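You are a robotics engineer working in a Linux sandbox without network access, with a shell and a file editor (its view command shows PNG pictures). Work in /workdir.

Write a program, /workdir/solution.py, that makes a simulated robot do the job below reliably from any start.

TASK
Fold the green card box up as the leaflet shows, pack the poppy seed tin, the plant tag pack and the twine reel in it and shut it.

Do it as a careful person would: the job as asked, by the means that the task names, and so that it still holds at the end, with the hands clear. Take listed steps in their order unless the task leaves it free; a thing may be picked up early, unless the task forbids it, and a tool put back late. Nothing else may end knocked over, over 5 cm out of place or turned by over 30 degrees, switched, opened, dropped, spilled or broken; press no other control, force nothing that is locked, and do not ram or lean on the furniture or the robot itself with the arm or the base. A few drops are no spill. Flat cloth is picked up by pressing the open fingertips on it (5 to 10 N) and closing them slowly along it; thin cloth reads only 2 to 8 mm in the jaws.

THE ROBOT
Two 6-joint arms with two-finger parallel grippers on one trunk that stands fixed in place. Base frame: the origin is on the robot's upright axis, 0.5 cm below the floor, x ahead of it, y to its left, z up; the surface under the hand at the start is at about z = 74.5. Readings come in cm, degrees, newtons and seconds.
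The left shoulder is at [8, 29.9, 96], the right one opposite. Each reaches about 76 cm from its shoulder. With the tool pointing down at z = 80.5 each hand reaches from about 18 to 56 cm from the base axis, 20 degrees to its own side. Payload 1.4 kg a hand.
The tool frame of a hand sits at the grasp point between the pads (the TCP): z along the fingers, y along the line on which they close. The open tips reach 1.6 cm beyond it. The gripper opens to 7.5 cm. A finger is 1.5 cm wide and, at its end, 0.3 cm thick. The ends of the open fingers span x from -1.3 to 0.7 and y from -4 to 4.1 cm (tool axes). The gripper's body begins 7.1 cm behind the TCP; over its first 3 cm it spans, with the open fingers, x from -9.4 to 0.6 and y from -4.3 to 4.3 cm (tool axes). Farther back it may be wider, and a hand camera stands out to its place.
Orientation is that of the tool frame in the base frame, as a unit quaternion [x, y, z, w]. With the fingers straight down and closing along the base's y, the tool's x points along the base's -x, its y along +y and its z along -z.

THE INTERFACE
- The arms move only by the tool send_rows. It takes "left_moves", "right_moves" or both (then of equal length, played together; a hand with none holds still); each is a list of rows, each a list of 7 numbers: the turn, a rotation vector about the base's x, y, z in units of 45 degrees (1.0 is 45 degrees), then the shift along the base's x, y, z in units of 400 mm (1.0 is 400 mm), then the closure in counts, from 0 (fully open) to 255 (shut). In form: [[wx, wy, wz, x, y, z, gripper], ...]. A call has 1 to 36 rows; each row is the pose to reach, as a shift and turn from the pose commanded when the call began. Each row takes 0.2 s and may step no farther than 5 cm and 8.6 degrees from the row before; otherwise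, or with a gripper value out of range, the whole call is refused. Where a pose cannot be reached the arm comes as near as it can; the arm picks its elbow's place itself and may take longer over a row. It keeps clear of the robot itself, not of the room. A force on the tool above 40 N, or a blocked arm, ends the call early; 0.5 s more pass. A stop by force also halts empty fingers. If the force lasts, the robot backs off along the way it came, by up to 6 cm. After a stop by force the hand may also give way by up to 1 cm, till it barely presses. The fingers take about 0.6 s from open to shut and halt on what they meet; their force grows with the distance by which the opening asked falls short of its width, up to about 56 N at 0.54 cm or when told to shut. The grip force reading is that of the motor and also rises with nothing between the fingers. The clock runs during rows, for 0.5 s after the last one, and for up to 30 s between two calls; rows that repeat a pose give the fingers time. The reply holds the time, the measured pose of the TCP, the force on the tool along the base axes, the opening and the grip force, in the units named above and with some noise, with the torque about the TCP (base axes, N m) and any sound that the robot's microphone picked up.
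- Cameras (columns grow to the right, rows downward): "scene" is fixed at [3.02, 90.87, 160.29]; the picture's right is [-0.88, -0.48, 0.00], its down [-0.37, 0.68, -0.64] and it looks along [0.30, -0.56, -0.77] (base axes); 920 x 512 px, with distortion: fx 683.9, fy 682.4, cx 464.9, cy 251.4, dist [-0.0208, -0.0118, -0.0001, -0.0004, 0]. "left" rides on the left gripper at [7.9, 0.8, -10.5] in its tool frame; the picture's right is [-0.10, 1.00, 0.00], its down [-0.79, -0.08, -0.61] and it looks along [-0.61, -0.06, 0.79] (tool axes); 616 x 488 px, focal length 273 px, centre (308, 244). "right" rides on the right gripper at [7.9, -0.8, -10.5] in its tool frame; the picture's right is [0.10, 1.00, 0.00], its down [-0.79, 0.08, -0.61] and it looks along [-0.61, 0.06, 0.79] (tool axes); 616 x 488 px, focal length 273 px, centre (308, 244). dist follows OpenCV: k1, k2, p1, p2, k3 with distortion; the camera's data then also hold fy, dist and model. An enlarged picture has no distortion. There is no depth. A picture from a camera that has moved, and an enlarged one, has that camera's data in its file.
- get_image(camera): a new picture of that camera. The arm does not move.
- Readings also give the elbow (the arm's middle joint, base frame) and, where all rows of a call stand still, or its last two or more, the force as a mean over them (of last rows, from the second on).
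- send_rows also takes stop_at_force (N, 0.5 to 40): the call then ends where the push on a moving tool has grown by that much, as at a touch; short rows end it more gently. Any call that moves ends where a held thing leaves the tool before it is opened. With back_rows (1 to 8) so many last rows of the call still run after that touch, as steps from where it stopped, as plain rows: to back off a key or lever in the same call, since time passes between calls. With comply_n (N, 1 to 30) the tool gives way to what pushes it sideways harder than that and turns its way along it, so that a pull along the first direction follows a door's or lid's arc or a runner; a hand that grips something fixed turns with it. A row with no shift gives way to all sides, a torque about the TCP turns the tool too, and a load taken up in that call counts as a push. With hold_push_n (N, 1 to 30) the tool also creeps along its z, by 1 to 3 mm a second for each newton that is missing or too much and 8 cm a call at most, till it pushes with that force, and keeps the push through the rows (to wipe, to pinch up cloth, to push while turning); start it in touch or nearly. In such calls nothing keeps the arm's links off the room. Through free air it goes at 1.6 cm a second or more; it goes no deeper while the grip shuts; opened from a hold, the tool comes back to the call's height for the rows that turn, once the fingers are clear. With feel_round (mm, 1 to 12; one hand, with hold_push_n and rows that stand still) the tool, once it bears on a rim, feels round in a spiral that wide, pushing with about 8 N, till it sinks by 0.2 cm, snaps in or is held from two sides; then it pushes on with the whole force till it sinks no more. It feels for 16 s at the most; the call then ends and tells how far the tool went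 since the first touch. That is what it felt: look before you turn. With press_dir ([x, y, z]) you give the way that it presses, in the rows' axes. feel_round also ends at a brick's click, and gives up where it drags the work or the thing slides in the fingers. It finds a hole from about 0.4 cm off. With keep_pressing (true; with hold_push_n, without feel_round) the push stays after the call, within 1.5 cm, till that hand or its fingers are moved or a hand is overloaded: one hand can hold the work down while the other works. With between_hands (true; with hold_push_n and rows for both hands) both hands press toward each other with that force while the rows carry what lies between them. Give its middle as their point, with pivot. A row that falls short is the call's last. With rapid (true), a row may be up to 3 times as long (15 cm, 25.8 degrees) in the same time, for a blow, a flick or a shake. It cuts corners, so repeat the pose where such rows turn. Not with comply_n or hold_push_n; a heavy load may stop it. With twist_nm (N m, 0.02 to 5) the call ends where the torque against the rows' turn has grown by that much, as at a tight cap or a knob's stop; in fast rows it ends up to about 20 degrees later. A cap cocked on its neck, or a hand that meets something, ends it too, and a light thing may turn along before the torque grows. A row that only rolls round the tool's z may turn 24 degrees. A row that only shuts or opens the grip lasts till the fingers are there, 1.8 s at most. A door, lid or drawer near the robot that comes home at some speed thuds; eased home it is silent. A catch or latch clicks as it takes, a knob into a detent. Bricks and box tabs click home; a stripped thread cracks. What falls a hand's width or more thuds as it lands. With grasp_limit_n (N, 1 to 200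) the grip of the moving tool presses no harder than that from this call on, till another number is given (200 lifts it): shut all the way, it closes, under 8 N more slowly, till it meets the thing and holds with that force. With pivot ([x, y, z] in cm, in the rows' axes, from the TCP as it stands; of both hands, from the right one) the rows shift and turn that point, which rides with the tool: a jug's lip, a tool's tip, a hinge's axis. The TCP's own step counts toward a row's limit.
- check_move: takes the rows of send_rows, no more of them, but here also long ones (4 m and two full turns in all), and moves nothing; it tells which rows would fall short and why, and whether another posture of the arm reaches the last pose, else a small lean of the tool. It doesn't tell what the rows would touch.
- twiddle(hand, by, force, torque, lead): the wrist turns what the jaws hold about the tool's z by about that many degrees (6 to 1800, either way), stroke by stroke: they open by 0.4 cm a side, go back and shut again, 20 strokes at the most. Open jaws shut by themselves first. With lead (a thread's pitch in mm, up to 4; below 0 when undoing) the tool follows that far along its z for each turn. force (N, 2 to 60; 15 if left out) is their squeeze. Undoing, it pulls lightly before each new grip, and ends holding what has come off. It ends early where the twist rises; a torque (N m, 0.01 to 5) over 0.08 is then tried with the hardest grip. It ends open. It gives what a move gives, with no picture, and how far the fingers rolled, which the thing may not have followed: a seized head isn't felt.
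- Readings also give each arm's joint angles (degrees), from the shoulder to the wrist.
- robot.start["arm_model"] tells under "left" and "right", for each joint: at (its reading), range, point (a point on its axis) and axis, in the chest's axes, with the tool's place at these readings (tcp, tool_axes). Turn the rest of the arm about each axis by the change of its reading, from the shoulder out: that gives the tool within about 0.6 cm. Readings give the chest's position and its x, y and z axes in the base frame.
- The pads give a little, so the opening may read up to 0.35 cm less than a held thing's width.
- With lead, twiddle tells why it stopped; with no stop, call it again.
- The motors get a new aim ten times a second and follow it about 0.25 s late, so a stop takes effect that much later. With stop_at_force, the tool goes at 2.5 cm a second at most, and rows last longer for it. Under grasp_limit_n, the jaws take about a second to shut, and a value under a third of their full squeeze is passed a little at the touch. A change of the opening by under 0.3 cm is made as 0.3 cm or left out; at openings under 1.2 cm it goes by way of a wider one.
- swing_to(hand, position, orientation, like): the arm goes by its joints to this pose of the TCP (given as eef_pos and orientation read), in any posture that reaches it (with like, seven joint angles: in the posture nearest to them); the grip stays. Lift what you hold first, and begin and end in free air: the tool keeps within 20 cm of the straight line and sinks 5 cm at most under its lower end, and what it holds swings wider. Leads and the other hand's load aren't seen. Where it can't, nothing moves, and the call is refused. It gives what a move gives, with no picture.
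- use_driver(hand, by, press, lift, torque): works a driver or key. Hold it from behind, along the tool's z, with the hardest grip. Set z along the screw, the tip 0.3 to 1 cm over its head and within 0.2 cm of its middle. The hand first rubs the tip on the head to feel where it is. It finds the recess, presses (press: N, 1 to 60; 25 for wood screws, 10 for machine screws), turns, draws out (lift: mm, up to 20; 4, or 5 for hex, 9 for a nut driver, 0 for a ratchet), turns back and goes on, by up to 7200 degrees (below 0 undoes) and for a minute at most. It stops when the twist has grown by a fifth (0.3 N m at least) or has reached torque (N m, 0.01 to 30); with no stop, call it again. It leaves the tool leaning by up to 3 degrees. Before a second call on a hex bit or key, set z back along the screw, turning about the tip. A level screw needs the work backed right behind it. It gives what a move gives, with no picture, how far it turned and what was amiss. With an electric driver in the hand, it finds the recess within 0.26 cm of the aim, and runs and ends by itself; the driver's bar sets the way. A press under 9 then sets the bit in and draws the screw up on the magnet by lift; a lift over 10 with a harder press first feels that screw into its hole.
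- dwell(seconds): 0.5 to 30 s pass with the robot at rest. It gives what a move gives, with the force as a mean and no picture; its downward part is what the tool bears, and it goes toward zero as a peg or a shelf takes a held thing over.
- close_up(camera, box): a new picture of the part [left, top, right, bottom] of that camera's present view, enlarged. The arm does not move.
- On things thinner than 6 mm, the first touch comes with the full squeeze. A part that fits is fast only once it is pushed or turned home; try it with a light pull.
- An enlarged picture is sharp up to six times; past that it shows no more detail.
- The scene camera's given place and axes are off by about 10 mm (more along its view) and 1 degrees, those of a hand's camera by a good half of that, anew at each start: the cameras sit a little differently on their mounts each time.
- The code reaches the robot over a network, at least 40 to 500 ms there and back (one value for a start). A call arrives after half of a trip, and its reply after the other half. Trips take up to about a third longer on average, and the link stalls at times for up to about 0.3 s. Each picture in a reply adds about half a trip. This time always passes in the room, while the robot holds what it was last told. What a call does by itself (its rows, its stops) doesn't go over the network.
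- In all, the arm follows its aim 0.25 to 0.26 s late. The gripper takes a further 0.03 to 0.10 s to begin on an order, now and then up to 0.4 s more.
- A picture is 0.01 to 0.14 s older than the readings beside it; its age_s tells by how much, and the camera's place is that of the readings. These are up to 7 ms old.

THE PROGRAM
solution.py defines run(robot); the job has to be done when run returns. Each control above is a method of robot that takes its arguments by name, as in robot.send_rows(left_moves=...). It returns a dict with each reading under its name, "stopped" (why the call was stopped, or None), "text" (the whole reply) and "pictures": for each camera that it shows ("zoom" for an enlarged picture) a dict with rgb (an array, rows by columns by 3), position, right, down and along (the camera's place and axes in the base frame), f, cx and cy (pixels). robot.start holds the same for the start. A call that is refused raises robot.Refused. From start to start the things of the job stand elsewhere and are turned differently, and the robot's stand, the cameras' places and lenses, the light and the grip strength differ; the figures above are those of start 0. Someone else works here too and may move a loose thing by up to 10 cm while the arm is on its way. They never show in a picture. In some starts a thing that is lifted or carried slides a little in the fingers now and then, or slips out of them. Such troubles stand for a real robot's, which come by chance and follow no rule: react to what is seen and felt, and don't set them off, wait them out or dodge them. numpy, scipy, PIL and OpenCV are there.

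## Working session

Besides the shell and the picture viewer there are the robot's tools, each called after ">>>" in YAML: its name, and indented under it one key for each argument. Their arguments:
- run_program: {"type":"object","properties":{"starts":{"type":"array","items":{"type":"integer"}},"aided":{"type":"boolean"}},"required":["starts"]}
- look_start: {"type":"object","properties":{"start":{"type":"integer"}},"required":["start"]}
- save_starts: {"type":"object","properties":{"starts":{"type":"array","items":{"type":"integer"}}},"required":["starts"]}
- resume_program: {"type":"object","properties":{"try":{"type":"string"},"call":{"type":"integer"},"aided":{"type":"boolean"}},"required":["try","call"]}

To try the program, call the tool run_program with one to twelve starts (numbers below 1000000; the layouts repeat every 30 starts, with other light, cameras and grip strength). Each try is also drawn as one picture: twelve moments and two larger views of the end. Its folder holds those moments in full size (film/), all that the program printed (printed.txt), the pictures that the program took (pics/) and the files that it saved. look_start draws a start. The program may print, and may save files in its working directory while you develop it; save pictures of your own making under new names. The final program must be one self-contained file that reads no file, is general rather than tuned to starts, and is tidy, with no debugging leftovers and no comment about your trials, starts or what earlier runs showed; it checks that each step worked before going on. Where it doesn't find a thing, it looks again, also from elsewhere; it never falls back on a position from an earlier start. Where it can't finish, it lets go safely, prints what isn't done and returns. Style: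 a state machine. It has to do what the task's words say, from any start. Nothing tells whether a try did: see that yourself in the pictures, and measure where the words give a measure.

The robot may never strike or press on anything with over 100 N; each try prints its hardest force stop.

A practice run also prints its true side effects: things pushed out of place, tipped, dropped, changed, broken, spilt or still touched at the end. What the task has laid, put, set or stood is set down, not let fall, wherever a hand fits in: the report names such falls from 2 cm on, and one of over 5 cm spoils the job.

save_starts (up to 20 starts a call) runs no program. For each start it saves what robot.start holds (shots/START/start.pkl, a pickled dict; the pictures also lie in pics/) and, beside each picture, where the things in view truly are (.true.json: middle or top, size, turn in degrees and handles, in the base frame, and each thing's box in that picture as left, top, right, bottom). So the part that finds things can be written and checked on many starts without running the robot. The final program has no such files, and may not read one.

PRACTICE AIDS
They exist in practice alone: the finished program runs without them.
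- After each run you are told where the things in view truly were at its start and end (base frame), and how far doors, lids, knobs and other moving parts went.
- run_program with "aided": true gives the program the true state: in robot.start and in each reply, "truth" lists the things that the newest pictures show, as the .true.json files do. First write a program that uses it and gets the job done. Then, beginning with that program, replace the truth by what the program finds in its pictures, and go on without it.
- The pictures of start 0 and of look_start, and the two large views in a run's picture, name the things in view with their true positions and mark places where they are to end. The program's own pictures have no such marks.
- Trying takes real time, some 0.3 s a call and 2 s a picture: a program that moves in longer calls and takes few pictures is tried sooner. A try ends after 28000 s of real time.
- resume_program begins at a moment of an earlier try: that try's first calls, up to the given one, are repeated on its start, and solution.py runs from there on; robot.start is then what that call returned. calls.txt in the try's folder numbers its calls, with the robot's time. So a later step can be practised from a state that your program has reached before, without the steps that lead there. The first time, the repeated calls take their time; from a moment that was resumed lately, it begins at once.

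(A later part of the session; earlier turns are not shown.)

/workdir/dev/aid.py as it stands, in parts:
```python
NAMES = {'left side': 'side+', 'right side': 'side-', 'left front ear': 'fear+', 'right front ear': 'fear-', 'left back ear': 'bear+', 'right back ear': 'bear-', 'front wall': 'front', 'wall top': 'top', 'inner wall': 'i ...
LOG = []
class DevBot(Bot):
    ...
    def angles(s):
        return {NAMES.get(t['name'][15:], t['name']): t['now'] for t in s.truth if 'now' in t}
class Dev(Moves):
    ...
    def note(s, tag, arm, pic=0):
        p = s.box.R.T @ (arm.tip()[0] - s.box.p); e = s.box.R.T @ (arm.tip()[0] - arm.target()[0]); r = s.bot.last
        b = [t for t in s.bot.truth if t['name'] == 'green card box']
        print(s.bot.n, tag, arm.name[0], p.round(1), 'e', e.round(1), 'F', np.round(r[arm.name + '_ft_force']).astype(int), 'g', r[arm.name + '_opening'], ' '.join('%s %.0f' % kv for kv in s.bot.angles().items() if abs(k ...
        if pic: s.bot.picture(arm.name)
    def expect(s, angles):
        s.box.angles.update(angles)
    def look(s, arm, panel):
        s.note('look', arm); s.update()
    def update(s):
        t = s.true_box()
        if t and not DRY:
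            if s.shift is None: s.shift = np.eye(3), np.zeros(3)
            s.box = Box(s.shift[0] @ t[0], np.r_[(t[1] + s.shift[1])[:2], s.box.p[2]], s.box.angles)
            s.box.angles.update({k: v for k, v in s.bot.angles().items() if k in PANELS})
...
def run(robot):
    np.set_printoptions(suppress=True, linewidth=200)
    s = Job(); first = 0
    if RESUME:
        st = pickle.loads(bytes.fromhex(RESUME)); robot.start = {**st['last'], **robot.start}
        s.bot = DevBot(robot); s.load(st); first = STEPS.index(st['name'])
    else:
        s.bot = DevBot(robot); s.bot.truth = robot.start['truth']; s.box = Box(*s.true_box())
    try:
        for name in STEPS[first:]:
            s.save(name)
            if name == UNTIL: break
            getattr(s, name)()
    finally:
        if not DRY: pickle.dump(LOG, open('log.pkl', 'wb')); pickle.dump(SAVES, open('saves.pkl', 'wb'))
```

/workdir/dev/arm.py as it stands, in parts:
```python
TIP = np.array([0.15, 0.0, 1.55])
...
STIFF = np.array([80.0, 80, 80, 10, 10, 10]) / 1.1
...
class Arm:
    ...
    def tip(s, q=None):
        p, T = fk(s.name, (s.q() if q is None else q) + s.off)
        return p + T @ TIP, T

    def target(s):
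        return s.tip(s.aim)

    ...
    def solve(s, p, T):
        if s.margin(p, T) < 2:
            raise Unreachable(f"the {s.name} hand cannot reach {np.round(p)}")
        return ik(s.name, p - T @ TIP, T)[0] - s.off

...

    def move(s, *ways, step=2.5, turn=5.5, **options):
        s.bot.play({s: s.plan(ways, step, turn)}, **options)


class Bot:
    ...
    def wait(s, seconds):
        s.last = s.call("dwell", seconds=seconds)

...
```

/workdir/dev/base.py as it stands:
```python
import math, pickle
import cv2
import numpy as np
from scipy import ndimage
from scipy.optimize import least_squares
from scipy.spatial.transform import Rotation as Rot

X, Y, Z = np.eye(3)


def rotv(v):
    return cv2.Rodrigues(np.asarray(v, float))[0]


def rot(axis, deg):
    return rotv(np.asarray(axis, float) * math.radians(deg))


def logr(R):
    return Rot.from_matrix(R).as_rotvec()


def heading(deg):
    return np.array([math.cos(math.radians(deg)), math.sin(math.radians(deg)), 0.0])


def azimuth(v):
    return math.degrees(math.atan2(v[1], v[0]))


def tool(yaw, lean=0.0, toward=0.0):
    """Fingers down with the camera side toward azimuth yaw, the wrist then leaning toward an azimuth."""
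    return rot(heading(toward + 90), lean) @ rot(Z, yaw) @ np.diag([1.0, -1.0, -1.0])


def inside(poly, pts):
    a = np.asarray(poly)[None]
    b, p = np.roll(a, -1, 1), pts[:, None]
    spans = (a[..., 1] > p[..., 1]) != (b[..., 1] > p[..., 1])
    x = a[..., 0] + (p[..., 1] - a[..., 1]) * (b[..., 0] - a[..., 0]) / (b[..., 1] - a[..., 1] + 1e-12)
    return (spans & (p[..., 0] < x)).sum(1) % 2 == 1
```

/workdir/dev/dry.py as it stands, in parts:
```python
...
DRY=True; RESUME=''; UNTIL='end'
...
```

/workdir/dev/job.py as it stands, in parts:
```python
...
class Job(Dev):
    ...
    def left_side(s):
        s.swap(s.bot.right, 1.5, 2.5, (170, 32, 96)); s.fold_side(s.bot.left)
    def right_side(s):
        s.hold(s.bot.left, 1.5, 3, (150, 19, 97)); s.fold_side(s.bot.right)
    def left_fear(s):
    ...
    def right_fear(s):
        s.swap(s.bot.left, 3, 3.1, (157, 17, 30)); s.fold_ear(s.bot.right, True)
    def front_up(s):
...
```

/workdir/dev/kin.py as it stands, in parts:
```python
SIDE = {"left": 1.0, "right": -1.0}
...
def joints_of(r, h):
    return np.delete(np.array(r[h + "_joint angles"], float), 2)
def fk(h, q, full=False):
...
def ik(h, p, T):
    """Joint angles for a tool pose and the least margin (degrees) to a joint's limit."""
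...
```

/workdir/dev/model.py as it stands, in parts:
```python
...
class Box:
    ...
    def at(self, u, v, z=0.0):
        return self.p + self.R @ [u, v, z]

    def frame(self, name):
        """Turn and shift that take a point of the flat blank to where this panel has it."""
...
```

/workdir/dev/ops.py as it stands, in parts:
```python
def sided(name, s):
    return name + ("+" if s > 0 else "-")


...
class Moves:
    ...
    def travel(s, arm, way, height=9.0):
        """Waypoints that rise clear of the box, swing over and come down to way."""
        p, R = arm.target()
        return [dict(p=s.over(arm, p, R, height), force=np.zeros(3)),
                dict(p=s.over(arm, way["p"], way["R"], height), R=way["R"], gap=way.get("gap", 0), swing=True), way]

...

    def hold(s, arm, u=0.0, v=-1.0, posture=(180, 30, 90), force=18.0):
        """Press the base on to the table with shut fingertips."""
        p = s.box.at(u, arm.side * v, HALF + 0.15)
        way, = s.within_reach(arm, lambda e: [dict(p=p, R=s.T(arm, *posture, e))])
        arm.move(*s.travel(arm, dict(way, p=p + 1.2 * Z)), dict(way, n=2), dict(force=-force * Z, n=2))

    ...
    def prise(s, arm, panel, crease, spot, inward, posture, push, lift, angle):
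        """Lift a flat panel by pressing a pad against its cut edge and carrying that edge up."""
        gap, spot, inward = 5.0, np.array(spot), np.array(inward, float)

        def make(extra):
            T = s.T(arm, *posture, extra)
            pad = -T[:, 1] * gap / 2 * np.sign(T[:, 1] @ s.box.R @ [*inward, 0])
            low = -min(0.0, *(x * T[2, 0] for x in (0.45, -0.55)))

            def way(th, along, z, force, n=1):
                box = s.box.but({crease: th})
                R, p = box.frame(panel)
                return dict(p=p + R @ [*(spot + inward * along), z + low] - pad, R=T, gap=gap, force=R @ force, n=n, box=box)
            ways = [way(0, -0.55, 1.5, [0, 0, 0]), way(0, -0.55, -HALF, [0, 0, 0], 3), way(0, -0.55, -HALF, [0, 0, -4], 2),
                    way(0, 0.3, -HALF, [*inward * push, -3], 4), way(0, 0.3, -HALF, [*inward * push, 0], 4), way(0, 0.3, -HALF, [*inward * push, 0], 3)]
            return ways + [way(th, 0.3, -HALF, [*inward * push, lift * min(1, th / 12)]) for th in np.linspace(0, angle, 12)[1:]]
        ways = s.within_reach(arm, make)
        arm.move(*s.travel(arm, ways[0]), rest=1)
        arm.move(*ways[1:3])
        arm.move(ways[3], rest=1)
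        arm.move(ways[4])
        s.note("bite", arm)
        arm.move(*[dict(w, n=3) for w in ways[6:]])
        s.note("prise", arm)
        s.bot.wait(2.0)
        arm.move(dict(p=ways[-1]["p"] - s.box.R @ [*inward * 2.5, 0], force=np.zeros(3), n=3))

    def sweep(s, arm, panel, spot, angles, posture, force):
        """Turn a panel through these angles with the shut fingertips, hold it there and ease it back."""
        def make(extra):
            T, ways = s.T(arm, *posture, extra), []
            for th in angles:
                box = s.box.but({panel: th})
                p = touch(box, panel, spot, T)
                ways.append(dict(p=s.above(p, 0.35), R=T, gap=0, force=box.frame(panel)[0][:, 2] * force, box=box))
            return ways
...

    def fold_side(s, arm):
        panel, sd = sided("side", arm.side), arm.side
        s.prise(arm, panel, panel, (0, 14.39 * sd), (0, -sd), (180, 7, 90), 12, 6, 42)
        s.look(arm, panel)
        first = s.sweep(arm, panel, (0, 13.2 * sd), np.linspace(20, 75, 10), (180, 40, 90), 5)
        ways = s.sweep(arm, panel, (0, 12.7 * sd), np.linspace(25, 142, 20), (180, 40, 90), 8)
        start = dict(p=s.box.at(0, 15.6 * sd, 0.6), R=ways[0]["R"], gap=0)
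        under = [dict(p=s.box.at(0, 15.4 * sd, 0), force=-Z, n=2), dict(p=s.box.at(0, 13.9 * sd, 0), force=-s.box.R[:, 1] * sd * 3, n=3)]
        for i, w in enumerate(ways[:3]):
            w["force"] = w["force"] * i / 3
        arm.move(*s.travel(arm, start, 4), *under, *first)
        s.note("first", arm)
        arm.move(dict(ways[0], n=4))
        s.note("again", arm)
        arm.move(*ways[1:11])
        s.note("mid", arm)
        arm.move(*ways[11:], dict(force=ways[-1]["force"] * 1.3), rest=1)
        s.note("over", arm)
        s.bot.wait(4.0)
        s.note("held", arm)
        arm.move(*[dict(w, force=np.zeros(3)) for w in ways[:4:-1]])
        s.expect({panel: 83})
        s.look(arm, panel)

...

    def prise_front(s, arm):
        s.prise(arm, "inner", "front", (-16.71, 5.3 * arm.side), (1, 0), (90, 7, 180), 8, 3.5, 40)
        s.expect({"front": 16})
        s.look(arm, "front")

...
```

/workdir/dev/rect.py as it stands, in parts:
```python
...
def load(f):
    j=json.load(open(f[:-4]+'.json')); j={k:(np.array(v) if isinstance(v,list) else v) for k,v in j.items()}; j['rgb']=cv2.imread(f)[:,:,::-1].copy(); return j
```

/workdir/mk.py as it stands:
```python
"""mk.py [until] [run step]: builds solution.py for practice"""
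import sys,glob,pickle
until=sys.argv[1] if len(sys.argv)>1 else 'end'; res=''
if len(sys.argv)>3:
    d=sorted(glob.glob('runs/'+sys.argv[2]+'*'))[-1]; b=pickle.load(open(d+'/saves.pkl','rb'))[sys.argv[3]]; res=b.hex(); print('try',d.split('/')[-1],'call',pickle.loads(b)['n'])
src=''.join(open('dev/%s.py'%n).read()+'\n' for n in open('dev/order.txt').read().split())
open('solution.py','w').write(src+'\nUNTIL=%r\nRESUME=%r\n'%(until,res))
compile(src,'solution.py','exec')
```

>>> resume_program:
  try: "019_start17"
  call: 26
  aided: true

```text
start 17: the program crashed; ended at 141 s after 31 calls; force stops 0; side effects: swap box is still touched; picture: runs/021_start17/film.png
truly, at the start (base frame, cm): green card box middle [41.9, 22.7, 74.2], turned -90.0 degrees; poppy seed tin middle [33.4, -6.0, 75.4], turned -84.0 degrees; green card box inside top [42.1, 22.7, 74.3], turned -90.0 degrees; plant tag pack middle [41.6, -5.2, 75.3], turned -80.0 degrees; twine reel middle [49.8, -4.4, 75.5], turned -84.0 degrees; moisture meter middle [28.8, -59.5, 91.0], turned 96.0 degrees; seedling tray middle [56.1, -61.1, 93.2], turned 96.0 degrees; green card box inner wall middle [27.6, 22.7, 74.2], turned to 0.0 degrees (shut 90.0, open 0.0); green card box wall top middle [30.2, 22.7, 74.2], turned to -0.0 degrees (shut 90.0, open 0.0); green card box front wall middle [32.9, 22.7, 74.2], turned to -0.0 degrees (shut 90.0, open 0.0); green card box right front ear middle [32.7, 10.7, 74.2], turned to -0.0 degrees (shut 90.0, open 0.0); green card box right side middle [42.0, 10.7, 74.2], turned to 0.0 degrees (shut 90.0, open 0.0); green card box left front ear middle [32.6, 34.7, 74.2], turned to -0.0 degrees (shut 90.0, open 0.0); green card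 box left side middle [41.9, 34.8, 74.2], turned to 0.0 degrees (shut 90.0, open 0.0); green card box back wall middle [50.9, 22.8, 74.2], turned to -0.0 degrees (shut 90.0, open 0.0); green card box right back ear middle [50.9, 10.8, 74.2], turned to 0.0 degrees (shut 90.0, open 0.0)
truly, at the end (base frame, cm): green card box middle [38.6, 18.5, 74.2], turned -86.0 degrees; poppy seed tin middle [33.4, -6.0, 75.4], turned -84.0 degrees; green card box inside top [38.8, 18.5, 74.3], turned -86.0 degrees; plant tag pack middle [41.6, -5.2, 75.3], turned -80.0 degrees; twine reel middle [49.8, -4.4, 75.5], turned -84.0 degrees; green card box left side middle [37.8, 30.5, 74.2], turned to 0.0 degrees (shut 90.0, open 0.0); green card box right side middle [39.5, 7.0, 75.6], turned to 37.3 degrees (shut 90.0, open 0.0); green card box back wall middle [47.6, 19.1, 74.2], turned to 0.0 degrees (shut 90.0, open 0.0); green card box left back ear middle [46.7, 31.1, 74.2], turned to 0.0 degrees (shut 90.0, open 0.0); green card box left front ear middle [28.6, 29.8, 74.2], turned to 0.0 degrees (shut 90.0, open 0.0); green card box right back ear middle [48.4, 7.6, 75.6], turned to 0.0 degrees (shut 90.0, open 0.0); green card box front wall middle [29.6, 17.8, 74.2], turned to 0.1 degrees (shut 90.0, open 0.0); green card box right front ear middle [30.3, 6.3, 75.6], turned to 0.0 degrees (shut 90.0, open 0.0); green card box wall top middle [27.0, 17.6, 74.2], turned to -0.0 degrees (shut 90.0, open 0.0); green card box lid middle [56.1, 19.7, 74.2], turned to -0.0 degrees (shut 90.0, open 0.0); green card box inner wall middle [24.3, 17.4, 74.2], turned to -0.0 degrees (shut 90.0, open 0.0)
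truly, parts that move: green card box inner wall turns from 90 (shut) to 0 (open) degrees: 0 at the start, 0 to 0 on the way, -0 at the end; green card box wall top turns from 90 (shut) to 0 (open) degrees: -0 at the start, -0 to -0 on the way, -0 at the end; green card box front wall turns from 90 (shut) to 0 (open) degrees: -0 at the start, -0 to 0.1 on the way, 0.1 at the end; green card box right front ear turns from 90 (shut) to 0 (open) degrees: -0 at the start, -0 to -0 on the way, 0 at the end; green card box right side turns from 90 (shut) to 0 (open) degrees: 0 at the start, 0 to 76.9 on the way, 37.3 at the end; green card box left front ear turns from 90 (shut) to 0 (open) degrees: -0 at the start, -0 to -0 on the way, 0 at the end; green card box left side turns from 90 (shut) to 0 (open) degrees: 0 at the start, 0 to 0.1 on the way, 0 at the end; green card box back wall turns from 90 (shut) to 0 (open) degrees: -0 at the start, -0 to -0 on the way, 0 at the end
, 0)
34 look r [ -0.2 -13.1   2.8] e [-0.2 -0.  -0.4] F [ 3  5 -1] g 5.03 side- 16 ([38.6, 18.9], -86.0, 0)
35 first r [  0.1 -10.4   3.7] e [0.1 0.5 0.4] F [-1 -6 -2] g 0.0 side- 77 ([38.6, 18.9], -86.0, 0)
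36 again r [ -0.4 -12.9   0.3] e [-0.4  0.1 -0. ] F [-1  0  3] g 0.0 side- 37 ([38.6, 18.9], -86.0, 0)
37 mid r [-0.2 -6.8  5.8] e [-0.2  3.4  2.8] F [-4 -4  0] g 0.0 side- 47 ([38.6, 18.9], -86.0, 0)
38 over r [-0.6 -6.7  0.4] e [-0.6  0.6 -1.6] F [-4 -5  5] g 0.0 side- 47 ([38.6, 18.9], -86.0, 0)
39 held r [-0.6 -6.7  0.4] e [-0.6  0.6 -1.6] F [-4 -4  5] g 0.0 side- 47 ([38.6, 18.9], -86.0, 0)
40 look r [ -0.1 -11.6   2.1] e [-0.1  0.2 -0.1] F [ 2  2 -1] g 0.0 side- 37 ([38.6, 18.9], -86.0, 0)
== left_side 40 t 92.2
48 bite l [-0.4 11.4  0.4] e [-0.4 -0.2  0.2] F [ 0 13  8] g 5.11 side- 37 ([38.6, 18.9], -86.0, 0)
49 prise l [-0.5  4.4  3.6] e [-0.5 -6.2  0.5] F [ 0  0 -2] g 4.99 side- 37 ([38.6, 18.5], -86.0, 0)
51 look l [-0.4 12.8  2.8] e [-0.4 -0.2 -0.4] F [-1  0 -2] g 4.99 side- 37 ([38.6, 18.5], -86.0, 0)
52 first l [-0.8  8.9  4.5] e [-0.8 -2.   1.2] F [ 2  2 -2] g 0.0 side- 37 ([38.6, 18.5], -86.0, 0)
53 again l [-0.2 12.9  0.5] e [-0.2 -0.2  0.1] F [-4 -2  2] g 0.0 side- 37 ([38.6, 18.5], -86.0, 0)
54 mid l [-1.   6.9  4.7] e [-1.  -3.3  1.7] F [ 2  2 -2] g 0.0 side- 37 ([38.6, 18.5], -86.0, 0)
55 over l [-0.8  6.1  0.7] e [-0.8 -1.2 -1.3] F [0 1 2] g 0.0 side- 37 ([38.6, 18.5], -86.0, 0)
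56 held l [-0.8  6.1  0.7] e [-0.8 -1.2 -1.3] F [0 0 1] g 0.0 side- 37 ([38.6, 18.5], -86.0, 0)
57 look l [-0.  11.8  2.2] e [-0.  -0.  -0.1] F [-3 -2  1] g 0.0 side- 37 ([38.6, 18.5], -86.0, 0)
== left_fear 57 t 141.1
Traceback (most recent call last):
  File "solution.py", line 626, in run
    getattr(s, name)()
    ~~~~~~~~~~~~~~~~^^
  File "solution.py", line 654, in left_fear
    s.fold_ear(s.bot.left, True)
    ~~~~~~~~~~^^^^^^^^^^^^^^^^^^
  File "solution.py", line 488, in fold_ear
    ways = s.sweep(arm, panel, spot, np.linspace(-15, 140, 16), (120, 20, 150) if front else (180, 8, 90), 2)
  File "solution.py", line 458, in sweep
    ways = s.within_reach(arm, make)
  File "solution.py", line 391, in within_reach
    raise Unreachable(f"the {arm.name} hand cannot reach the box")
<run_path>.Unreachable: the left hand cannot reach the box
```

```bash
cd /workdir && python3 - <<'E'
s=open('dev/arm.py').read()
s=s.replace('''    def move(s, *ways,''','''    def shortfall(s):
        """The push that is missing to bring the fingertips to their target."""
        p, T, points, axes = fk(s.name, s.aim, True)
        J = np.cross(axes, p + T @ TIP - points)
        return np.linalg.solve((J.T / STIFF) @ J / 100, s.target()[0] - s.tip()[0])

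    def move(s, *ways,''')
open('dev/arm.py','w').write(s)
s=open('dev/ops.py').read()
s=s.replace("force=18.0):","force=24.0, brace=(0, 0)):").replace("dict(force=-force * Z, n=2))","dict(force=-force * Z, n=2), dict(force=s.box.R @ [*brace, -force]))")
s=s.replace("gap, spot, inward = 5.0,","gap, spot, inward = 7.0,")
s=s.replace("force=box.frame(panel)[0][:, 2] * force, box=box))","force=box.frame(panel)[0][:, 2] * force, box=box, axes=box.frame(panel)[0]))")
a=s.index("    def fold_side"); b=s.index("    def prise_front")
s=s[:a]+'''    def follow(s, arm, ways, most=5.0, chunk=3, tag=None):
        """Go through waypoints in short stages, adding up to most newtons where the card holds the fingers back."""
        more = np.zeros(3)
        for i in range(0, len(ways), chunk):
            part = ways[i:i + chunk]
            arm.move(*[dict(w, force=w["force"] + w["axes"] @ more) for w in part])
            if tag: s.note(tag + str(more.round(1)), arm)
            more += 0.6 * part[-1]["axes"].T @ arm.shortfall()
            more *= min(1.0, most / (np.linalg.norm(more) + 1e-9))

    def fold_side(s, arm):
        panel, sd = sided("side", arm.side), arm.side
        for i in range(3):
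            s.prise(arm, panel, panel, (0, 14.39 * sd), (0, -sd), (180, 9, 90), 12, 4, 42)
            s.look(arm, panel)
            if s.box.angles[panel] > 8 or DRY: break
        first = s.sweep(arm, panel, (0, 13.2 * sd), np.linspace(20, 65, 8), (180, 40, 90), 3)
        ways = s.sweep(arm, panel, (0, 12.7 * sd), np.linspace(20, 142, 19), (180, 40, 90), 3.5)
        start = dict(p=s.box.at(0, 15.6 * sd, 0.6), R=ways[0]["R"], gap=0)
        under = [dict(p=s.box.at(0, 15.4 * sd, 0), force=-Z, n=2), dict(p=s.box.at(0, 13.9 * sd, 0), force=-s.box.R[:, 1] * sd * 3, n=3)]
        arm.move(*s.travel(arm, start, 4), *under, *first)
        s.note("first", arm)
        arm.move(dict(ways[0], n=4, force=np.zeros(3)))
        s.follow(arm, ways[1:] + ways[-1:] * 6, tag="f")
        s.bot.wait(2.0)
        arm.move(*[dict(w, force=np.zeros(3)) for w in ways[:4:-2]])
        s.expect({panel: 83})
        s.look(arm, panel)

    def fold_ear(s, arm, front):
        panel, sd = sided("fear" if front else "bear", arm.side), arm.side
        spot = (-10.2 if front else 9.8, 12.4 * sd)
        ways = s.sweep(arm, panel, spot, np.linspace(-15, 140, 16), (120, 20, 150) if front else (180, 8, 90), 1)
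        arm.move(*s.travel(arm, dict(ways[0], force=np.zeros(3), box=s.box)))
        s.follow(arm, ways[1:] + ways[-1:] * 3, 3, tag="f")
        s.bot.wait(3.0)
        arm.move(*[dict(w, force=np.zeros(3)) for w in ways[:7:-1]])
        s.expect({panel: 83})
        s.look(arm, panel)

'''+s[b:]
s=s.replace("(90, 7, 180), 8, 3.5, 40)","(90, 9, 180), 8, 2.5, 40)")
open('dev/ops.py','w').write(s)
s=open('dev/job.py').read()
s=s.replace("(170, 32, 96));","(170, 32, 96), 24, (0, 5));").replace("(150, 19, 97));","(150, 19, 97), 24, (0, -5));").replace("(157, 17, 30));","(157, 17, 30), 24, (-4, 0));")
open('dev/job.py','w').write(s)
s=open('dev/aid.py').read()
s=s.replace("""' '.join('%s %.0f' % kv for kv in s.bot.angles().items() if abs(kv[1]) > 1), b and (b[0]['centre'][:2], b[0]['yaw'], b[0]['tilt']))""","""*ch)""")
s=s.replace("""        print(s.bot.n, tag,""","""        now = {k: round(v) for k, v in s.bot.angles().items()}
        if b: now['box'] = (*b[0]['centre'][:2], b[0]['yaw'], b[0]['tilt'])
        ch = ['%s %s' % kv for kv in now.items() if SEEN.get(kv[0], 0) != kv[1]]; SEEN.update(now)
        print(s.bot.n, tag,""").replace("LOG = []","LOG = []; SEEN = {}")
s=s.replace("""    finally:
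""","""    except (Unreachable, Stopped) as e:
        if DRY: raise
        print('FAIL', s.bot.tag, repr(e))
    finally:
""")
open('dev/aid.py','w').write(s)
E
python3 mk.py end 019 right_side; python3 dev/dry.py 38.5 18 0 right_side
```

```text
try 019_start17 call 26
right_side ikl 23.0 -far -0.1 ikr 21.2 r.finger/side- 0.0 Lbody/Rfinger 2.6
left_side ikr 31.7 ikl 23.0 -far -7.5 r.body/side- 0.9 l.finger/side+ 0.0
left_fear ikl 17.4 r.body/side- 0.9 -far -5.2 l.finger/fear+ 0.1
right_fear ikl 11.8 r.body/side- 0.9 -far -2.9 ikr 28.7 r.finger/fear- 0.1
front_up ikr 17.3 r.finger/inner 0.1
front_roll ikr 10.9 r.body/plate 2.8 r.finger/inner 0.1 r.finger/fear- 0.0 r.finger/front 0.2 r.finger/top 0.2
time 207
```

>>> resume_program:
  try: "019_start17"
  call: 26
  aided: true

```text
start 17: the program ran to its end; ended at 224 s after 80 calls; force stops 0; side effects: swap box is still touched; picture: runs/022_start17/film.png
truly, at the start (base frame, cm): green card box middle [41.9, 22.7, 74.2], turned -90.0 degrees; poppy seed tin middle [33.4, -6.0, 75.4], turned -84.0 degrees; green card box inside top [42.1, 22.7, 74.3], turned -90.0 degrees; plant tag pack middle [41.6, -5.2, 75.3], turned -80.0 degrees; twine reel middle [49.8, -4.4, 75.5], turned -84.0 degrees; moisture meter middle [28.8, -59.5, 91.0], turned 96.0 degrees; seedling tray middle [56.1, -61.1, 93.2], turned 96.0 degrees; green card box inner wall middle [27.6, 22.7, 74.2], turned to 0.0 degrees (shut 90.0, open 0.0); green card box wall top middle [30.2, 22.7, 74.2], turned to -0.0 degrees (shut 90.0, open 0.0); green card box front wall middle [32.9, 22.7, 74.2], turned to -0.0 degrees (shut 90.0, open 0.0); green card box right front ear middle [32.7, 10.7, 74.2], turned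 to -0.0 degrees (shut 90.0, open 0.0); green card box right side middle [42.0, 10.7, 74.2], turned to 0.0 degrees (shut 90.0, open 0.0); green card box left front ear middle [32.6, 34.7, 74.2], turned to -0.0 degrees (shut 90.0, open 0.0); green card box left side middle [41.9, 34.8, 74.2], turned to 0.0 degrees (shut 90.0, open 0.0); green card box back wall middle [50.9, 22.8, 74.2], turned to -0.0 degrees (shut 90.0, open 0.0); green card box right back ear middle [50.9, 10.8, 74.2], turned to 0.0 degrees (shut 90.0, open 0.0)
truly, at the end (base frame, cm): green card box middle [38.6, 18.3, 74.2], turned -86.0 degrees; poppy seed tin middle [33.4, -6.0, 75.4], turned -84.0 degrees; green card box inside top [38.7, 18.3, 74.3], turned -86.0 degrees; plant tag pack middle [41.6, -5.2, 75.3], turned -80.0 degrees; twine reel middle [49.8, -4.4, 75.5], turned -84.0 degrees; green card box back wall middle [47.6, 19.0, 74.2], turned to 0.0 degrees (shut 90.0, open 0.0); green card box left side middle [37.8, 28.4, 76.5], turned to 79.8 degrees (shut 90.0, open 0.0); green card box left back ear middle [46.8, 29.1, 76.5], turned to -1.3 degrees (shut 90.0, open 0.0); green card box right front ear middle [30.2, 5.7, 74.2], turned to -0.0 degrees (shut 90.0, open 0.0); green card box front wall middle [29.5, 17.7, 74.2], turned to 0.1 degrees (shut 90.0, open 0.0); green card box wall top middle [26.9, 17.5, 74.2], turned to 0.9 degrees (shut 90.0, open 0.0); green card box inner wall middle [24.2, 17.3, 74.3], turned to 1.0 degrees (shut 90.0, open 0.0); green card box lid middle [56.0, 19.6, 74.2], turned to -0.0 degrees (shut 90.0, open 0.0); green card box left front ear middle [28.6, 27.7, 76.5], turned to 1.1 degrees (shut 90.0, open 0.0); green card box right side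 middle [39.4, 6.3, 74.2], turned to 0.0 degrees (shut 90.0, open 0.0); green card box right back ear middle [48.3, 7.0, 74.2], turned to 1.3 degrees (shut 90.0, open 0.0)
truly, parts that move: green card box inner wall turns from 90 (shut) to 0 (open) degrees: 0 at the start, 0 to 3.2 on the way, 1 at the end; green card box wall top turns from 90 (shut) to 0 (open) degrees: -0 at the start, -0 to 2 on the way, 0.9 at the end; green card box front wall turns from 90 (shut) to 0 (open) degrees: -0 at the start, -7 to 0.4 on the way, 0.1 at the end; green card box right front ear turns from 90 (shut) to 0 (open) degrees: -0 at the start, -0 to -0 on the way, -0 at the end; green card box right side turns from 90 (shut) to 0 (open) degrees: 0 at the start, 0 to 9.1 on the way, 0 at the end; green card box left front ear turns from 90 (shut) to 0 (open) degrees: -0 at the start, -8.5 to 15.5 on the way, 1.1 at the end; green card box left side turns from 90 (shut) to 0 (open) degrees: 0 at the start, 0 to 138.6 on the way, 79.8 at the end; green card box back wall turns from 90 (shut) to 0 (open) degrees: -0 at the start, -0 to 1.9 on the way, 0 at the end
.3 -0.7] F [ 0 13  0] g 7.1 side+ 26 box (38.6, 18.2, -86.0, 0)
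71 look l [-0.5 12.1  2.9] e [-0.5  0.  -0.5] F [ 0  0 -2] g 6.98 side+ 9
72 first l [-0.3 12.2  3.2] e [-0.3  0.6  0.1] F [1 7 1] g 0.0 side+ 55 box (38.6, 18.3, -86.0, 0)
74 f[0. 0. 0.] l [-0.1 12.4  1.5] e [-0.1 -0.2  0.3] F [ 2  5 -3] g 0.0 side+ 42
75 f[ 0.1 -0.3 -0.4] l [-0.1 11.5  2.4] e [-0.1 -0.  -0.1] F [ 3  4 -3] g 0.0 side+ 58
76 f[ 0.1  0.  -0.5] l [-0.1 11.1  2.6] e [-0.1  0.5 -0.3] F [ 2  8 -2] g 0.0 side+ 66
77 f[0.3 0.1 0.3] l [-0.1  9.7  2.9] e [-0.1  0.3 -0.2] F [2 6 0] g 0.0 side+ 94
78 f[0.4 0.2 0.8] l [0.1 8.5 2.4] e [ 0.1  0.2 -0.3] F [1 6 1] g 0.0 side+ 123
79 f[0.4 0.7 0.6] l [0.1 8.1 2. ] e [ 0.1  0.7 -0. ] F [-2  6  5] g 0.0 side+ 135 bear+ -1 fear+ -1
80 f[0.5 1.4 2.1] l [0.1 7.9 1.9] e [ 0.1  0.5 -0.1] F [-1  7  6] g 0.0 side+ 137 bear+ -4 fear+ -4
81 f[0.6 2.  3.2] l [0.1 7.9 1.9] e [ 0.1  0.5 -0.1] F [-2  9  7] g 0.0 side+ 138 bear+ -7 fear+ -7
83 look l [-0.1 11.5  2.4] e [-0.1  0.  -0. ] F [-3 -2  1] g 0.0 side+ 80 bear+ -1 fear+ -1
== left_fear 83 t 176.9
85 f[0. 0. 0.] l [-10.2  10.5   2.8] e [ 0.3 -0.   0.2] F [ 1  1 -3] g 0.0 fear+ 10 side+ 92
86 f[ 0.3 -1.3 -0.1] l [-10.2   9.6   3. ] e [-0.3  1.4 -0.1] F [-4  4  5] g 0.0 fear+ 15 side+ 97
87 f[-0.4 -2.8  1. ] l [-10.1   8.3   2.9] e [-2.1  1.8 -0.4] F [-8  5  9] g 0.0 back 2 front -6 top 2 inner 3 side+ 113 bear- 1 box (38.6, 18.3, -86.0, 2)
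88 f[-0.3 -2.7  1.3] l [-10.    8.3   2.8] e [-4.5  1.9 -0.6] F [-12   2  16] g 0.0 fear+ 16 front -7 side+ 118 bear- 2
89 f[-0.5 -2.6  1.4] l [-3.9  8.7  3.1] e [-0.1  1.4 -0.1] F [-3  2  2] g 0.0 side+ 122 fear+ 0 back 0 front 0 bear- 1 top 1 inner 1 box (38.6, 18.3, -86.0, 0)
90 f[-1.3 -2.7  0.1] l [-3.7  8.2  3.1] e [-0.   1.  -0.1] F [-3  2  1] g 0.0 side+ 126
92 look l [-8.5  7.3  3.4] e [0.3 0.3 0.1] F [ 2  0 -2] g 0.0 fear+ 1 side+ 81
== right_fear 92 t 194.3
98 f[0. 0. 0.] r [-11.9 -12.3   0.6] e [0.7 0.2 0.3] F [ 2  3 -1] g 0.0 side+ 80
99 f[-0.5  0.  -0.3] r [-10.9 -11.9   1. ] e [0.5 0.5 0.5] F [-1 -3  1] g 0.0
100 f[-0.  -0.  -0.9] r [ -8.3 -12.5   3.2] e [-0.  -0.1 -0.3] F [-3 -2  0] g 0.0
101 f[-0.9 -0.1 -1. ] r [ -5.3 -12.4   4.1] e [ 0.3 -0.   0.3] F [-3 -3  0] g 0.0
102 f[-0.3  0.  -0.9] r [ -3.5 -12.4   2.9] e [0.1 0.  0.1] F [-2 -2  1] g 0.0
103 f[-0.2  0.1 -0.7] r [ -3.3 -12.3   2.9] e [0.2 0.1 0.2] F [-3 -2  0] g 0.0
105 look r [ -9.7 -12.7   2.6] e [-0.4 -0.3 -0.4] F [ 2  3 -1] g 0.0
== front_up 105 t 221.9
FAIL front_up Stopped('out of reach')
```

```bash
cd /workdir && grep -v ' f\[' runs/022_start17/printed.txt | head -32; python3 - <<'E'
import pickle
L=pickle.load(open('runs/022_start17/log.pkl','rb'))
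print(L[-1][3]['text'][-700:])
E
```

```text
== right_side 26 t 50.0
31 bite r [ -0.1 -10.1   0.8] e [-0.1  0.5  0.4] F [ -4 -16   2] g 7.18 box (38.6, 18.2, -86.0, 0)
32 prise r [ -0.1 -10.1   1.4] e [-0.1 -0.5 -2. ] F [ -3 -16   1] g 7.18 side- 9 box (38.6, 18.3, -86.0, 0)
34 look r [  0.2 -11.9   3.4] e [ 0.2  0.2 -0. ] F [ 4  4 -1] g 7.06 side- 1
38 bite r [ -0.1 -10.1   0.7] e [-0.1  0.5  0.3] F [  2 -12   2] g 7.18
39 prise r [ -0.1 -10.    1.4] e [-0.1 -0.4 -2. ] F [  1 -13   0] g 7.18 side- 9
41 look r [  0.2 -11.9   3.1] e [ 0.2  0.2 -0.3] F [ 6  4 -1] g 7.06 side- 0
45 bite r [ -0.1 -10.1   0.8] e [-0.1  0.5  0.4] F [  2 -12   2] g 7.18
46 prise r [ -0.1 -10.1   1.3] e [-0.1 -0.5 -2.1] F [ -2 -16   0] g 7.18 side- 8
48 look r [  0.3 -11.4   3.5] e [0.3 0.7 0.1] F [5 4 0] g 7.06 side- 1
49 first r [  0.2 -10.3   3.9] e [0.2 1.2 0.9] F [ 0  0 -2] g 0.0 side- 0
60 look r [ -0.2 -11.8   1.8] e [-0.2 -0.3 -0.6] F [ 4  4 -2] g 0.0
== left_side 60 t 128.1
68 bite l [-0.4 10.4  0.5] e [-0.4 -0.2  0.2] F [ 1 12  6] g 7.1
69 prise l [-0.4  9.9  2.7] e [-0.4  0.3 -0.7] F [ 0 13  0] g 7.1 side+ 26 box (38.6, 18.2, -86.0, 0)
71 look l [-0.5 12.1  2.9] e [-0.5  0.  -0.5] F [ 0  0 -2] g 6.98 side+ 9
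72 first l [-0.3 12.2  3.2] e [-0.3  0.6  0.1] F [1 7 1] g 0.0 side+ 55 box (38.6, 18.3, -86.0, 0)
83 look l [-0.1 11.5  2.4] e [-0.1  0.  -0. ] F [-3 -2  1] g 0.0 side+ 80 bear+ -1 fear+ -1
== left_fear 83 t 176.9
92 look l [-8.5  7.3  3.4] e [0.3 0.3 0.1] F [ 2  0 -2] g 0.0 fear+ 1 side+ 81
== right_fear 92 t 194.3
105 look r [ -9.7 -12.7   2.6] e [-0.4 -0.3 -0.4] F [ 2  3 -1] g 0.0
== front_up 105 t 221.9
FAIL front_up Stopped('out of reach')
oint angles: [9.3, 56.4, 0.0, 77.9, 57.9, 78.4, -7.8]
left_elbow: [29.7, 26.1, 110.59]
right_eef_pos: [27.96, 9.8, 84.97]
right_orientation: [-0.642, 0.758, -0.028, 0.112]
right_ft_force: [-3.0, -5.5, -0.9]
right_moment: [0.06, 0.01, 0.0]
right_opening: 4.64
right_gripper_force: 0.1
right_joint angles: [65.7, 44.9, 0.0, 71.8, 52.9, 98.5, -15.7]
right_elbow: [14.51, -11.21, 114.7]
right hand out of reach, approached as far as the arm can: row 8 (row 8: the arm would meet the other arm; short by 1.0 cm and 4.0 degrees)
right joints allow a turn about the tool's z of: [0.0, -100.0]
chest position: [-0.04, -0.03, 96.0]
chest axes: [[1.0, 0.0, 0.0003], [0.0, 1.0, 0.0002], [-0.0003, -0.0002, 1.0]]
```

```bash
cd /workdir && python3 - <<'E'
import sys
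src=open('dev/dry.py').read(); sys.argv=['',37,18,0]
exec(src[:src.index('RES={}')])
L=pickle.load(open('runs/022_start17/log.pkl','rb'))
np.set_printoptions(suppress=True,precision=1)
for l in L[-2:]:
  r=l[3]
  for h in SIDE:
    p,T,P,_=fk(h,joints_of(r,h),True); print(h,joints_of(r,h),'elbow',P[2],'j4',P[3],'j5',P[4],'tcp',p,'cam',p+T@[8.6,0,-11.4])
print(r['text'][:300])
E
tail -3 runs/022_start17/calls.txt | cut -c1-600
```

```text
left [ 9.3 56.4 77.9 57.9 78.5 -7.8] elbow [ 29.7  26.1 110.6] j4 [51.1 22.6 97.8] j5 [49.6 22.9 90.6] tcp [41.5 21.4 75.4] cam [36.1 25.8 87.9]
right [59.6 38.7 99.5 24.7 98.4 -5.8] elbow [ 15.4 -14.  116.6] j4 [ 25.9   3.9 102.3] j5 [27.   5.8 95.3] tcp [29.8  4.9 78.3] cam [23.3 -4.7 86.7]
left [ 9.3 56.4 77.9 57.9 78.4 -7.8] elbow [ 29.7  26.1 110.6] j4 [51.1 22.6 97.8] j5 [49.6 22.9 90.6] tcp [41.5 21.4 75.4] cam [36.1 25.8 87.9]
right [ 65.7  44.9  71.8  52.9  98.5 -15.7] elbow [ 14.5 -11.2 114.7] j4 [ 24.6  11.2 109.1] j5 [ 25.2  12.4 101.8] tcp [28.   9.8 85. ] cam [24.3  0.2 94.9]
time_s: 224.1
left_eef_pos: [41.5, 21.38, 75.39]
left_orientation: [0.137, 0.98, -0.099, -0.107]
left_ft_force: [4.5, -0.5, 28.2]
left_moment: [0.0, -0.13, -0.05]
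left_opening: 0.0
left_gripper_force: 37.6
left_joint angles: [9.3, 56.4, 0.0, 77.9, 57.9, 78.4, -7.8]
left_elbow: [29.7, 26.1, 110.59]
r
104 219.7 s dwell
105 221.9 s send_rows
106 224.1 s send_rows
```

View /workdir/runs/022_start17/film.png

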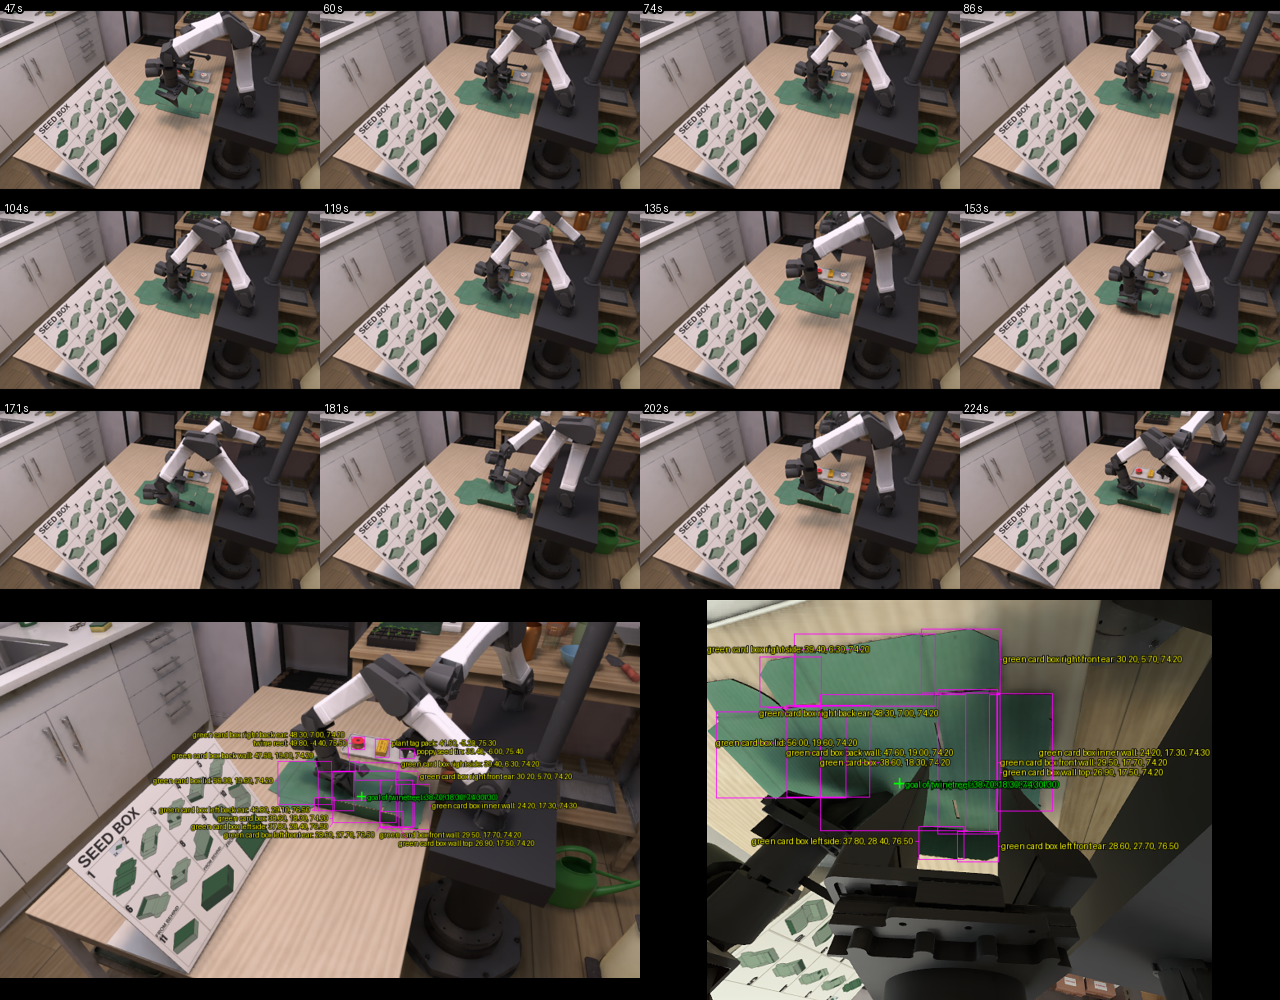

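```bash
cd /workdir && cat > dev/x2.py <<'E'
def run(robot):
    b=Bot(robot); rng=np.random.default_rng(1); out=[]
    for a in (b.left,b.right): a.move(dict(p=np.array([36,34*a.side+6,95.]),R=tool(180),swing=True,gap=0))
    def pts(a,q):
        p,T,P,_=fk(a.name,q,True); c=[P[1],P[2],P[3],P[4],p+T@[-4.4,0,-8],p]
        return np.vstack([np.linspace(u,v,8) for u,v in zip(c,c[1:])]+[p+T@[8.6,0,-11.4]])
    def sample(a,lo,hi):
        while 1:
            p=rng.uniform(lo,hi); T=tool(rng.uniform(60,300),rng.uniform(0,50),rng.uniform(0,360))
            q,m=ik(a.name,p,T)
            if m>8: return p,T,q
    def row(a,p,T): return [*map(float,logr(T@a.cmd[1].T)*4/math.pi),*map(float,(p-a.cmd[0])/40),255]
    z=[0,0,0,0,0,0,255]
    while len(out)<700:
        y=rng.uniform(2,24)
        L=sample(b.left,[22,y-6,75],[52,y+16,90]); R=sample(b.right,[22,y-16,75],[52,y+6,90])
        d=np.linalg.norm(pts(b.left,L[2])[:,None]-pts(b.right,R[2])[None],axis=2).min()
        if not 4<d<17: continue
        try: t=robot.check_move(left_moves=[row(b.left,*L[:2])]*2,right_moves=[z,row(b.right,*R[:2])])['text']
        except robot.Refused as e: t='REF '+str(e)
        out.append((L[2],R[2],t))
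    for i in range(500):
        a=(b.left,b.right)[i%2]; S=sample(a,[12,-10,74],[32,40,88]) if a.side>0 else sample(a,[12,-25,74],[30,15,88])
        try: t=robot.check_move(**{a.name+'_moves':[row(a,*S[:2])]})['text']
        except robot.Refused as e: t='REF '+str(e)
        out.append((S[2],b.right.q(),t) if a.side>0 else (b.left.q(),S[2],t))
    pickle.dump(out,open('col.pkl','wb'))
E
cat dev/base.py dev/kin.py dev/arm.py dev/x2.py > solution.py
```

```text
(no output)
```

>>> run_program:
  starts: [17]
  aided: true

```text
start 17: the program ran to its end; ended at 91 s after 1202 calls; force stops 0; side effects: none; picture: runs/023_start17/film.png
truly, at the start (base frame, cm): green card box middle [41.9, 22.7, 74.2], turned -90.0 degrees; poppy seed tin middle [33.4, -6.0, 75.4], turned -84.0 degrees; green card box inside top [42.1, 22.7, 74.3], turned -90.0 degrees; plant tag pack middle [41.6, -5.2, 75.3], turned -80.0 degrees; twine reel middle [49.8, -4.4, 75.5], turned -84.0 degrees; moisture meter middle [28.8, -59.5, 91.0], turned 96.0 degrees; seedling tray middle [56.1, -61.1, 93.2], turned 96.0 degrees; green card box inner wall middle [27.6, 22.7, 74.2], turned to 0.0 degrees (shut 90.0, open 0.0); green card box wall top middle [30.2, 22.7, 74.2], turned to -0.0 degrees (shut 90.0, open 0.0); green card box front wall middle [32.9, 22.7, 74.2], turned to -0.0 degrees (shut 90.0, open 0.0); green card box right front ear middle [32.7, 10.7, 74.2], turned to -0.0 degrees (shut 90.0, open 0.0); green card box right side middle [42.0, 10.7, 74.2], turned to 0.0 degrees (shut 90.0, open 0.0); green card box left front ear middle [32.6, 34.7, 74.2], turned to -0.0 degrees (shut 90.0, open 0.0); green card box left side middle [41.9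, 34.8, 74.2], turned to 0.0 degrees (shut 90.0, open 0.0); green card box back wall middle [50.9, 22.8, 74.2], turned to -0.0 degrees (shut 90.0, open 0.0); green card box right back ear middle [50.9, 10.8, 74.2], turned to 0.0 degrees (shut 90.0, open 0.0)
truly, at the end (base frame, cm): green card box middle [41.9, 22.7, 74.2], turned -90.0 degrees; poppy seed tin middle [33.4, -6.0, 75.4], turned -84.0 degrees; green card box inside top [42.1, 22.7, 74.3], turned -90.0 degrees; plant tag pack middle [41.6, -5.2, 75.3], turned -80.0 degrees; twine reel middle [49.8, -4.4, 75.5], turned -84.0 degrees; green card box left front ear middle [32.6, 34.7, 74.2], turned to -0.0 degrees (shut 90.0, open 0.0); green card box left side middle [41.9, 34.8, 74.2], turned to 0.0 degrees (shut 90.0, open 0.0); green card box left back ear middle [50.8, 34.8, 74.2], turned to 0.0 degrees (shut 90.0, open 0.0); green card box front wall middle [32.9, 22.7, 74.2], turned to -0.0 degrees (shut 90.0, open 0.0); green card box wall top middle [30.2, 22.7, 74.2], turned to -0.0 degrees (shut 90.0, open 0.0); green card box inner wall middle [27.6, 22.7, 74.2], turned to 0.0 degrees (shut 90.0, open 0.0); green card box back wall middle [50.9, 22.8, 74.2], turned to -0.0 degrees (shut 90.0, open 0.0); goods tray middle [41.6, -5.2, 74.6], turned -84.0 degrees; green card box left lid wing middle [59.7, 33.8, 74.2], turned to 0.0 degrees (shut 90.0, open 0.0); seed box leaflet middle [62.6, 62.0, 87.3], turned -84.0 degrees; green card box lid middle [59.4, 22.8, 74.2], turned to -0.0 degrees (shut 90.0, open 0.0)
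truly, parts that move: green card box inner wall turns from 90 (shut) to 0 (open) degrees: 0 at the start, 0 to 0 on the way, 0 at the end; green card box wall top turns from 90 (shut) to 0 (open) degrees: -0 at the start, -0 to -0 on the way, -0 at the end; green card box front wall turns from 90 (shut) to 0 (open) degrees: -0 at the start, -0 to -0 on the way, -0 at the end; green card box right front ear turns from 90 (shut) to 0 (open) degrees: -0 at the start, -0 to -0 on the way, -0 at the end; green card box right side turns from 90 (shut) to 0 (open) degrees: 0 at the start, 0 to 0 on the way, 0 at the end; green card box left front ear turns from 90 (shut) to 0 (open) degrees: -0 at the start, -0 to -0 on the way, -0 at the end; green card box left side turns from 90 (shut) to 0 (open) degrees: 0 at the start, 0 to 0 on the way, 0 at the end; green card box back wall turns from 90 (shut) to 0 (open) degrees: -0 at the start, -0 to -0 on the way, -0 at the end
```

```bash
cd /workdir && python3 - <<'E'
import pickle,re,collections
D=pickle.load(open('runs/023_start17/col.pkl','rb'))
for d in D[:4]+D[700:703]: print(d[2][:420].replace('\n',' | '))
c=collections.Counter(m for d in D for m in re.findall(r'would ([a-z\' ]+)',d[2])); print(c)
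E
```

```text
every row is in reach
every row is in reach
right hand would fall short: row 2 (row 2: the arm would meet the other arm; short by 6.5 cm and 7.0 degrees; another posture of the arm reaches the last pose)
every row is in reach
every row is in reach
every row is in reach
every row is in reach
Counter({'fall short': 475, "meet the robot's body": 239, 'meet the other arm': 236})
```

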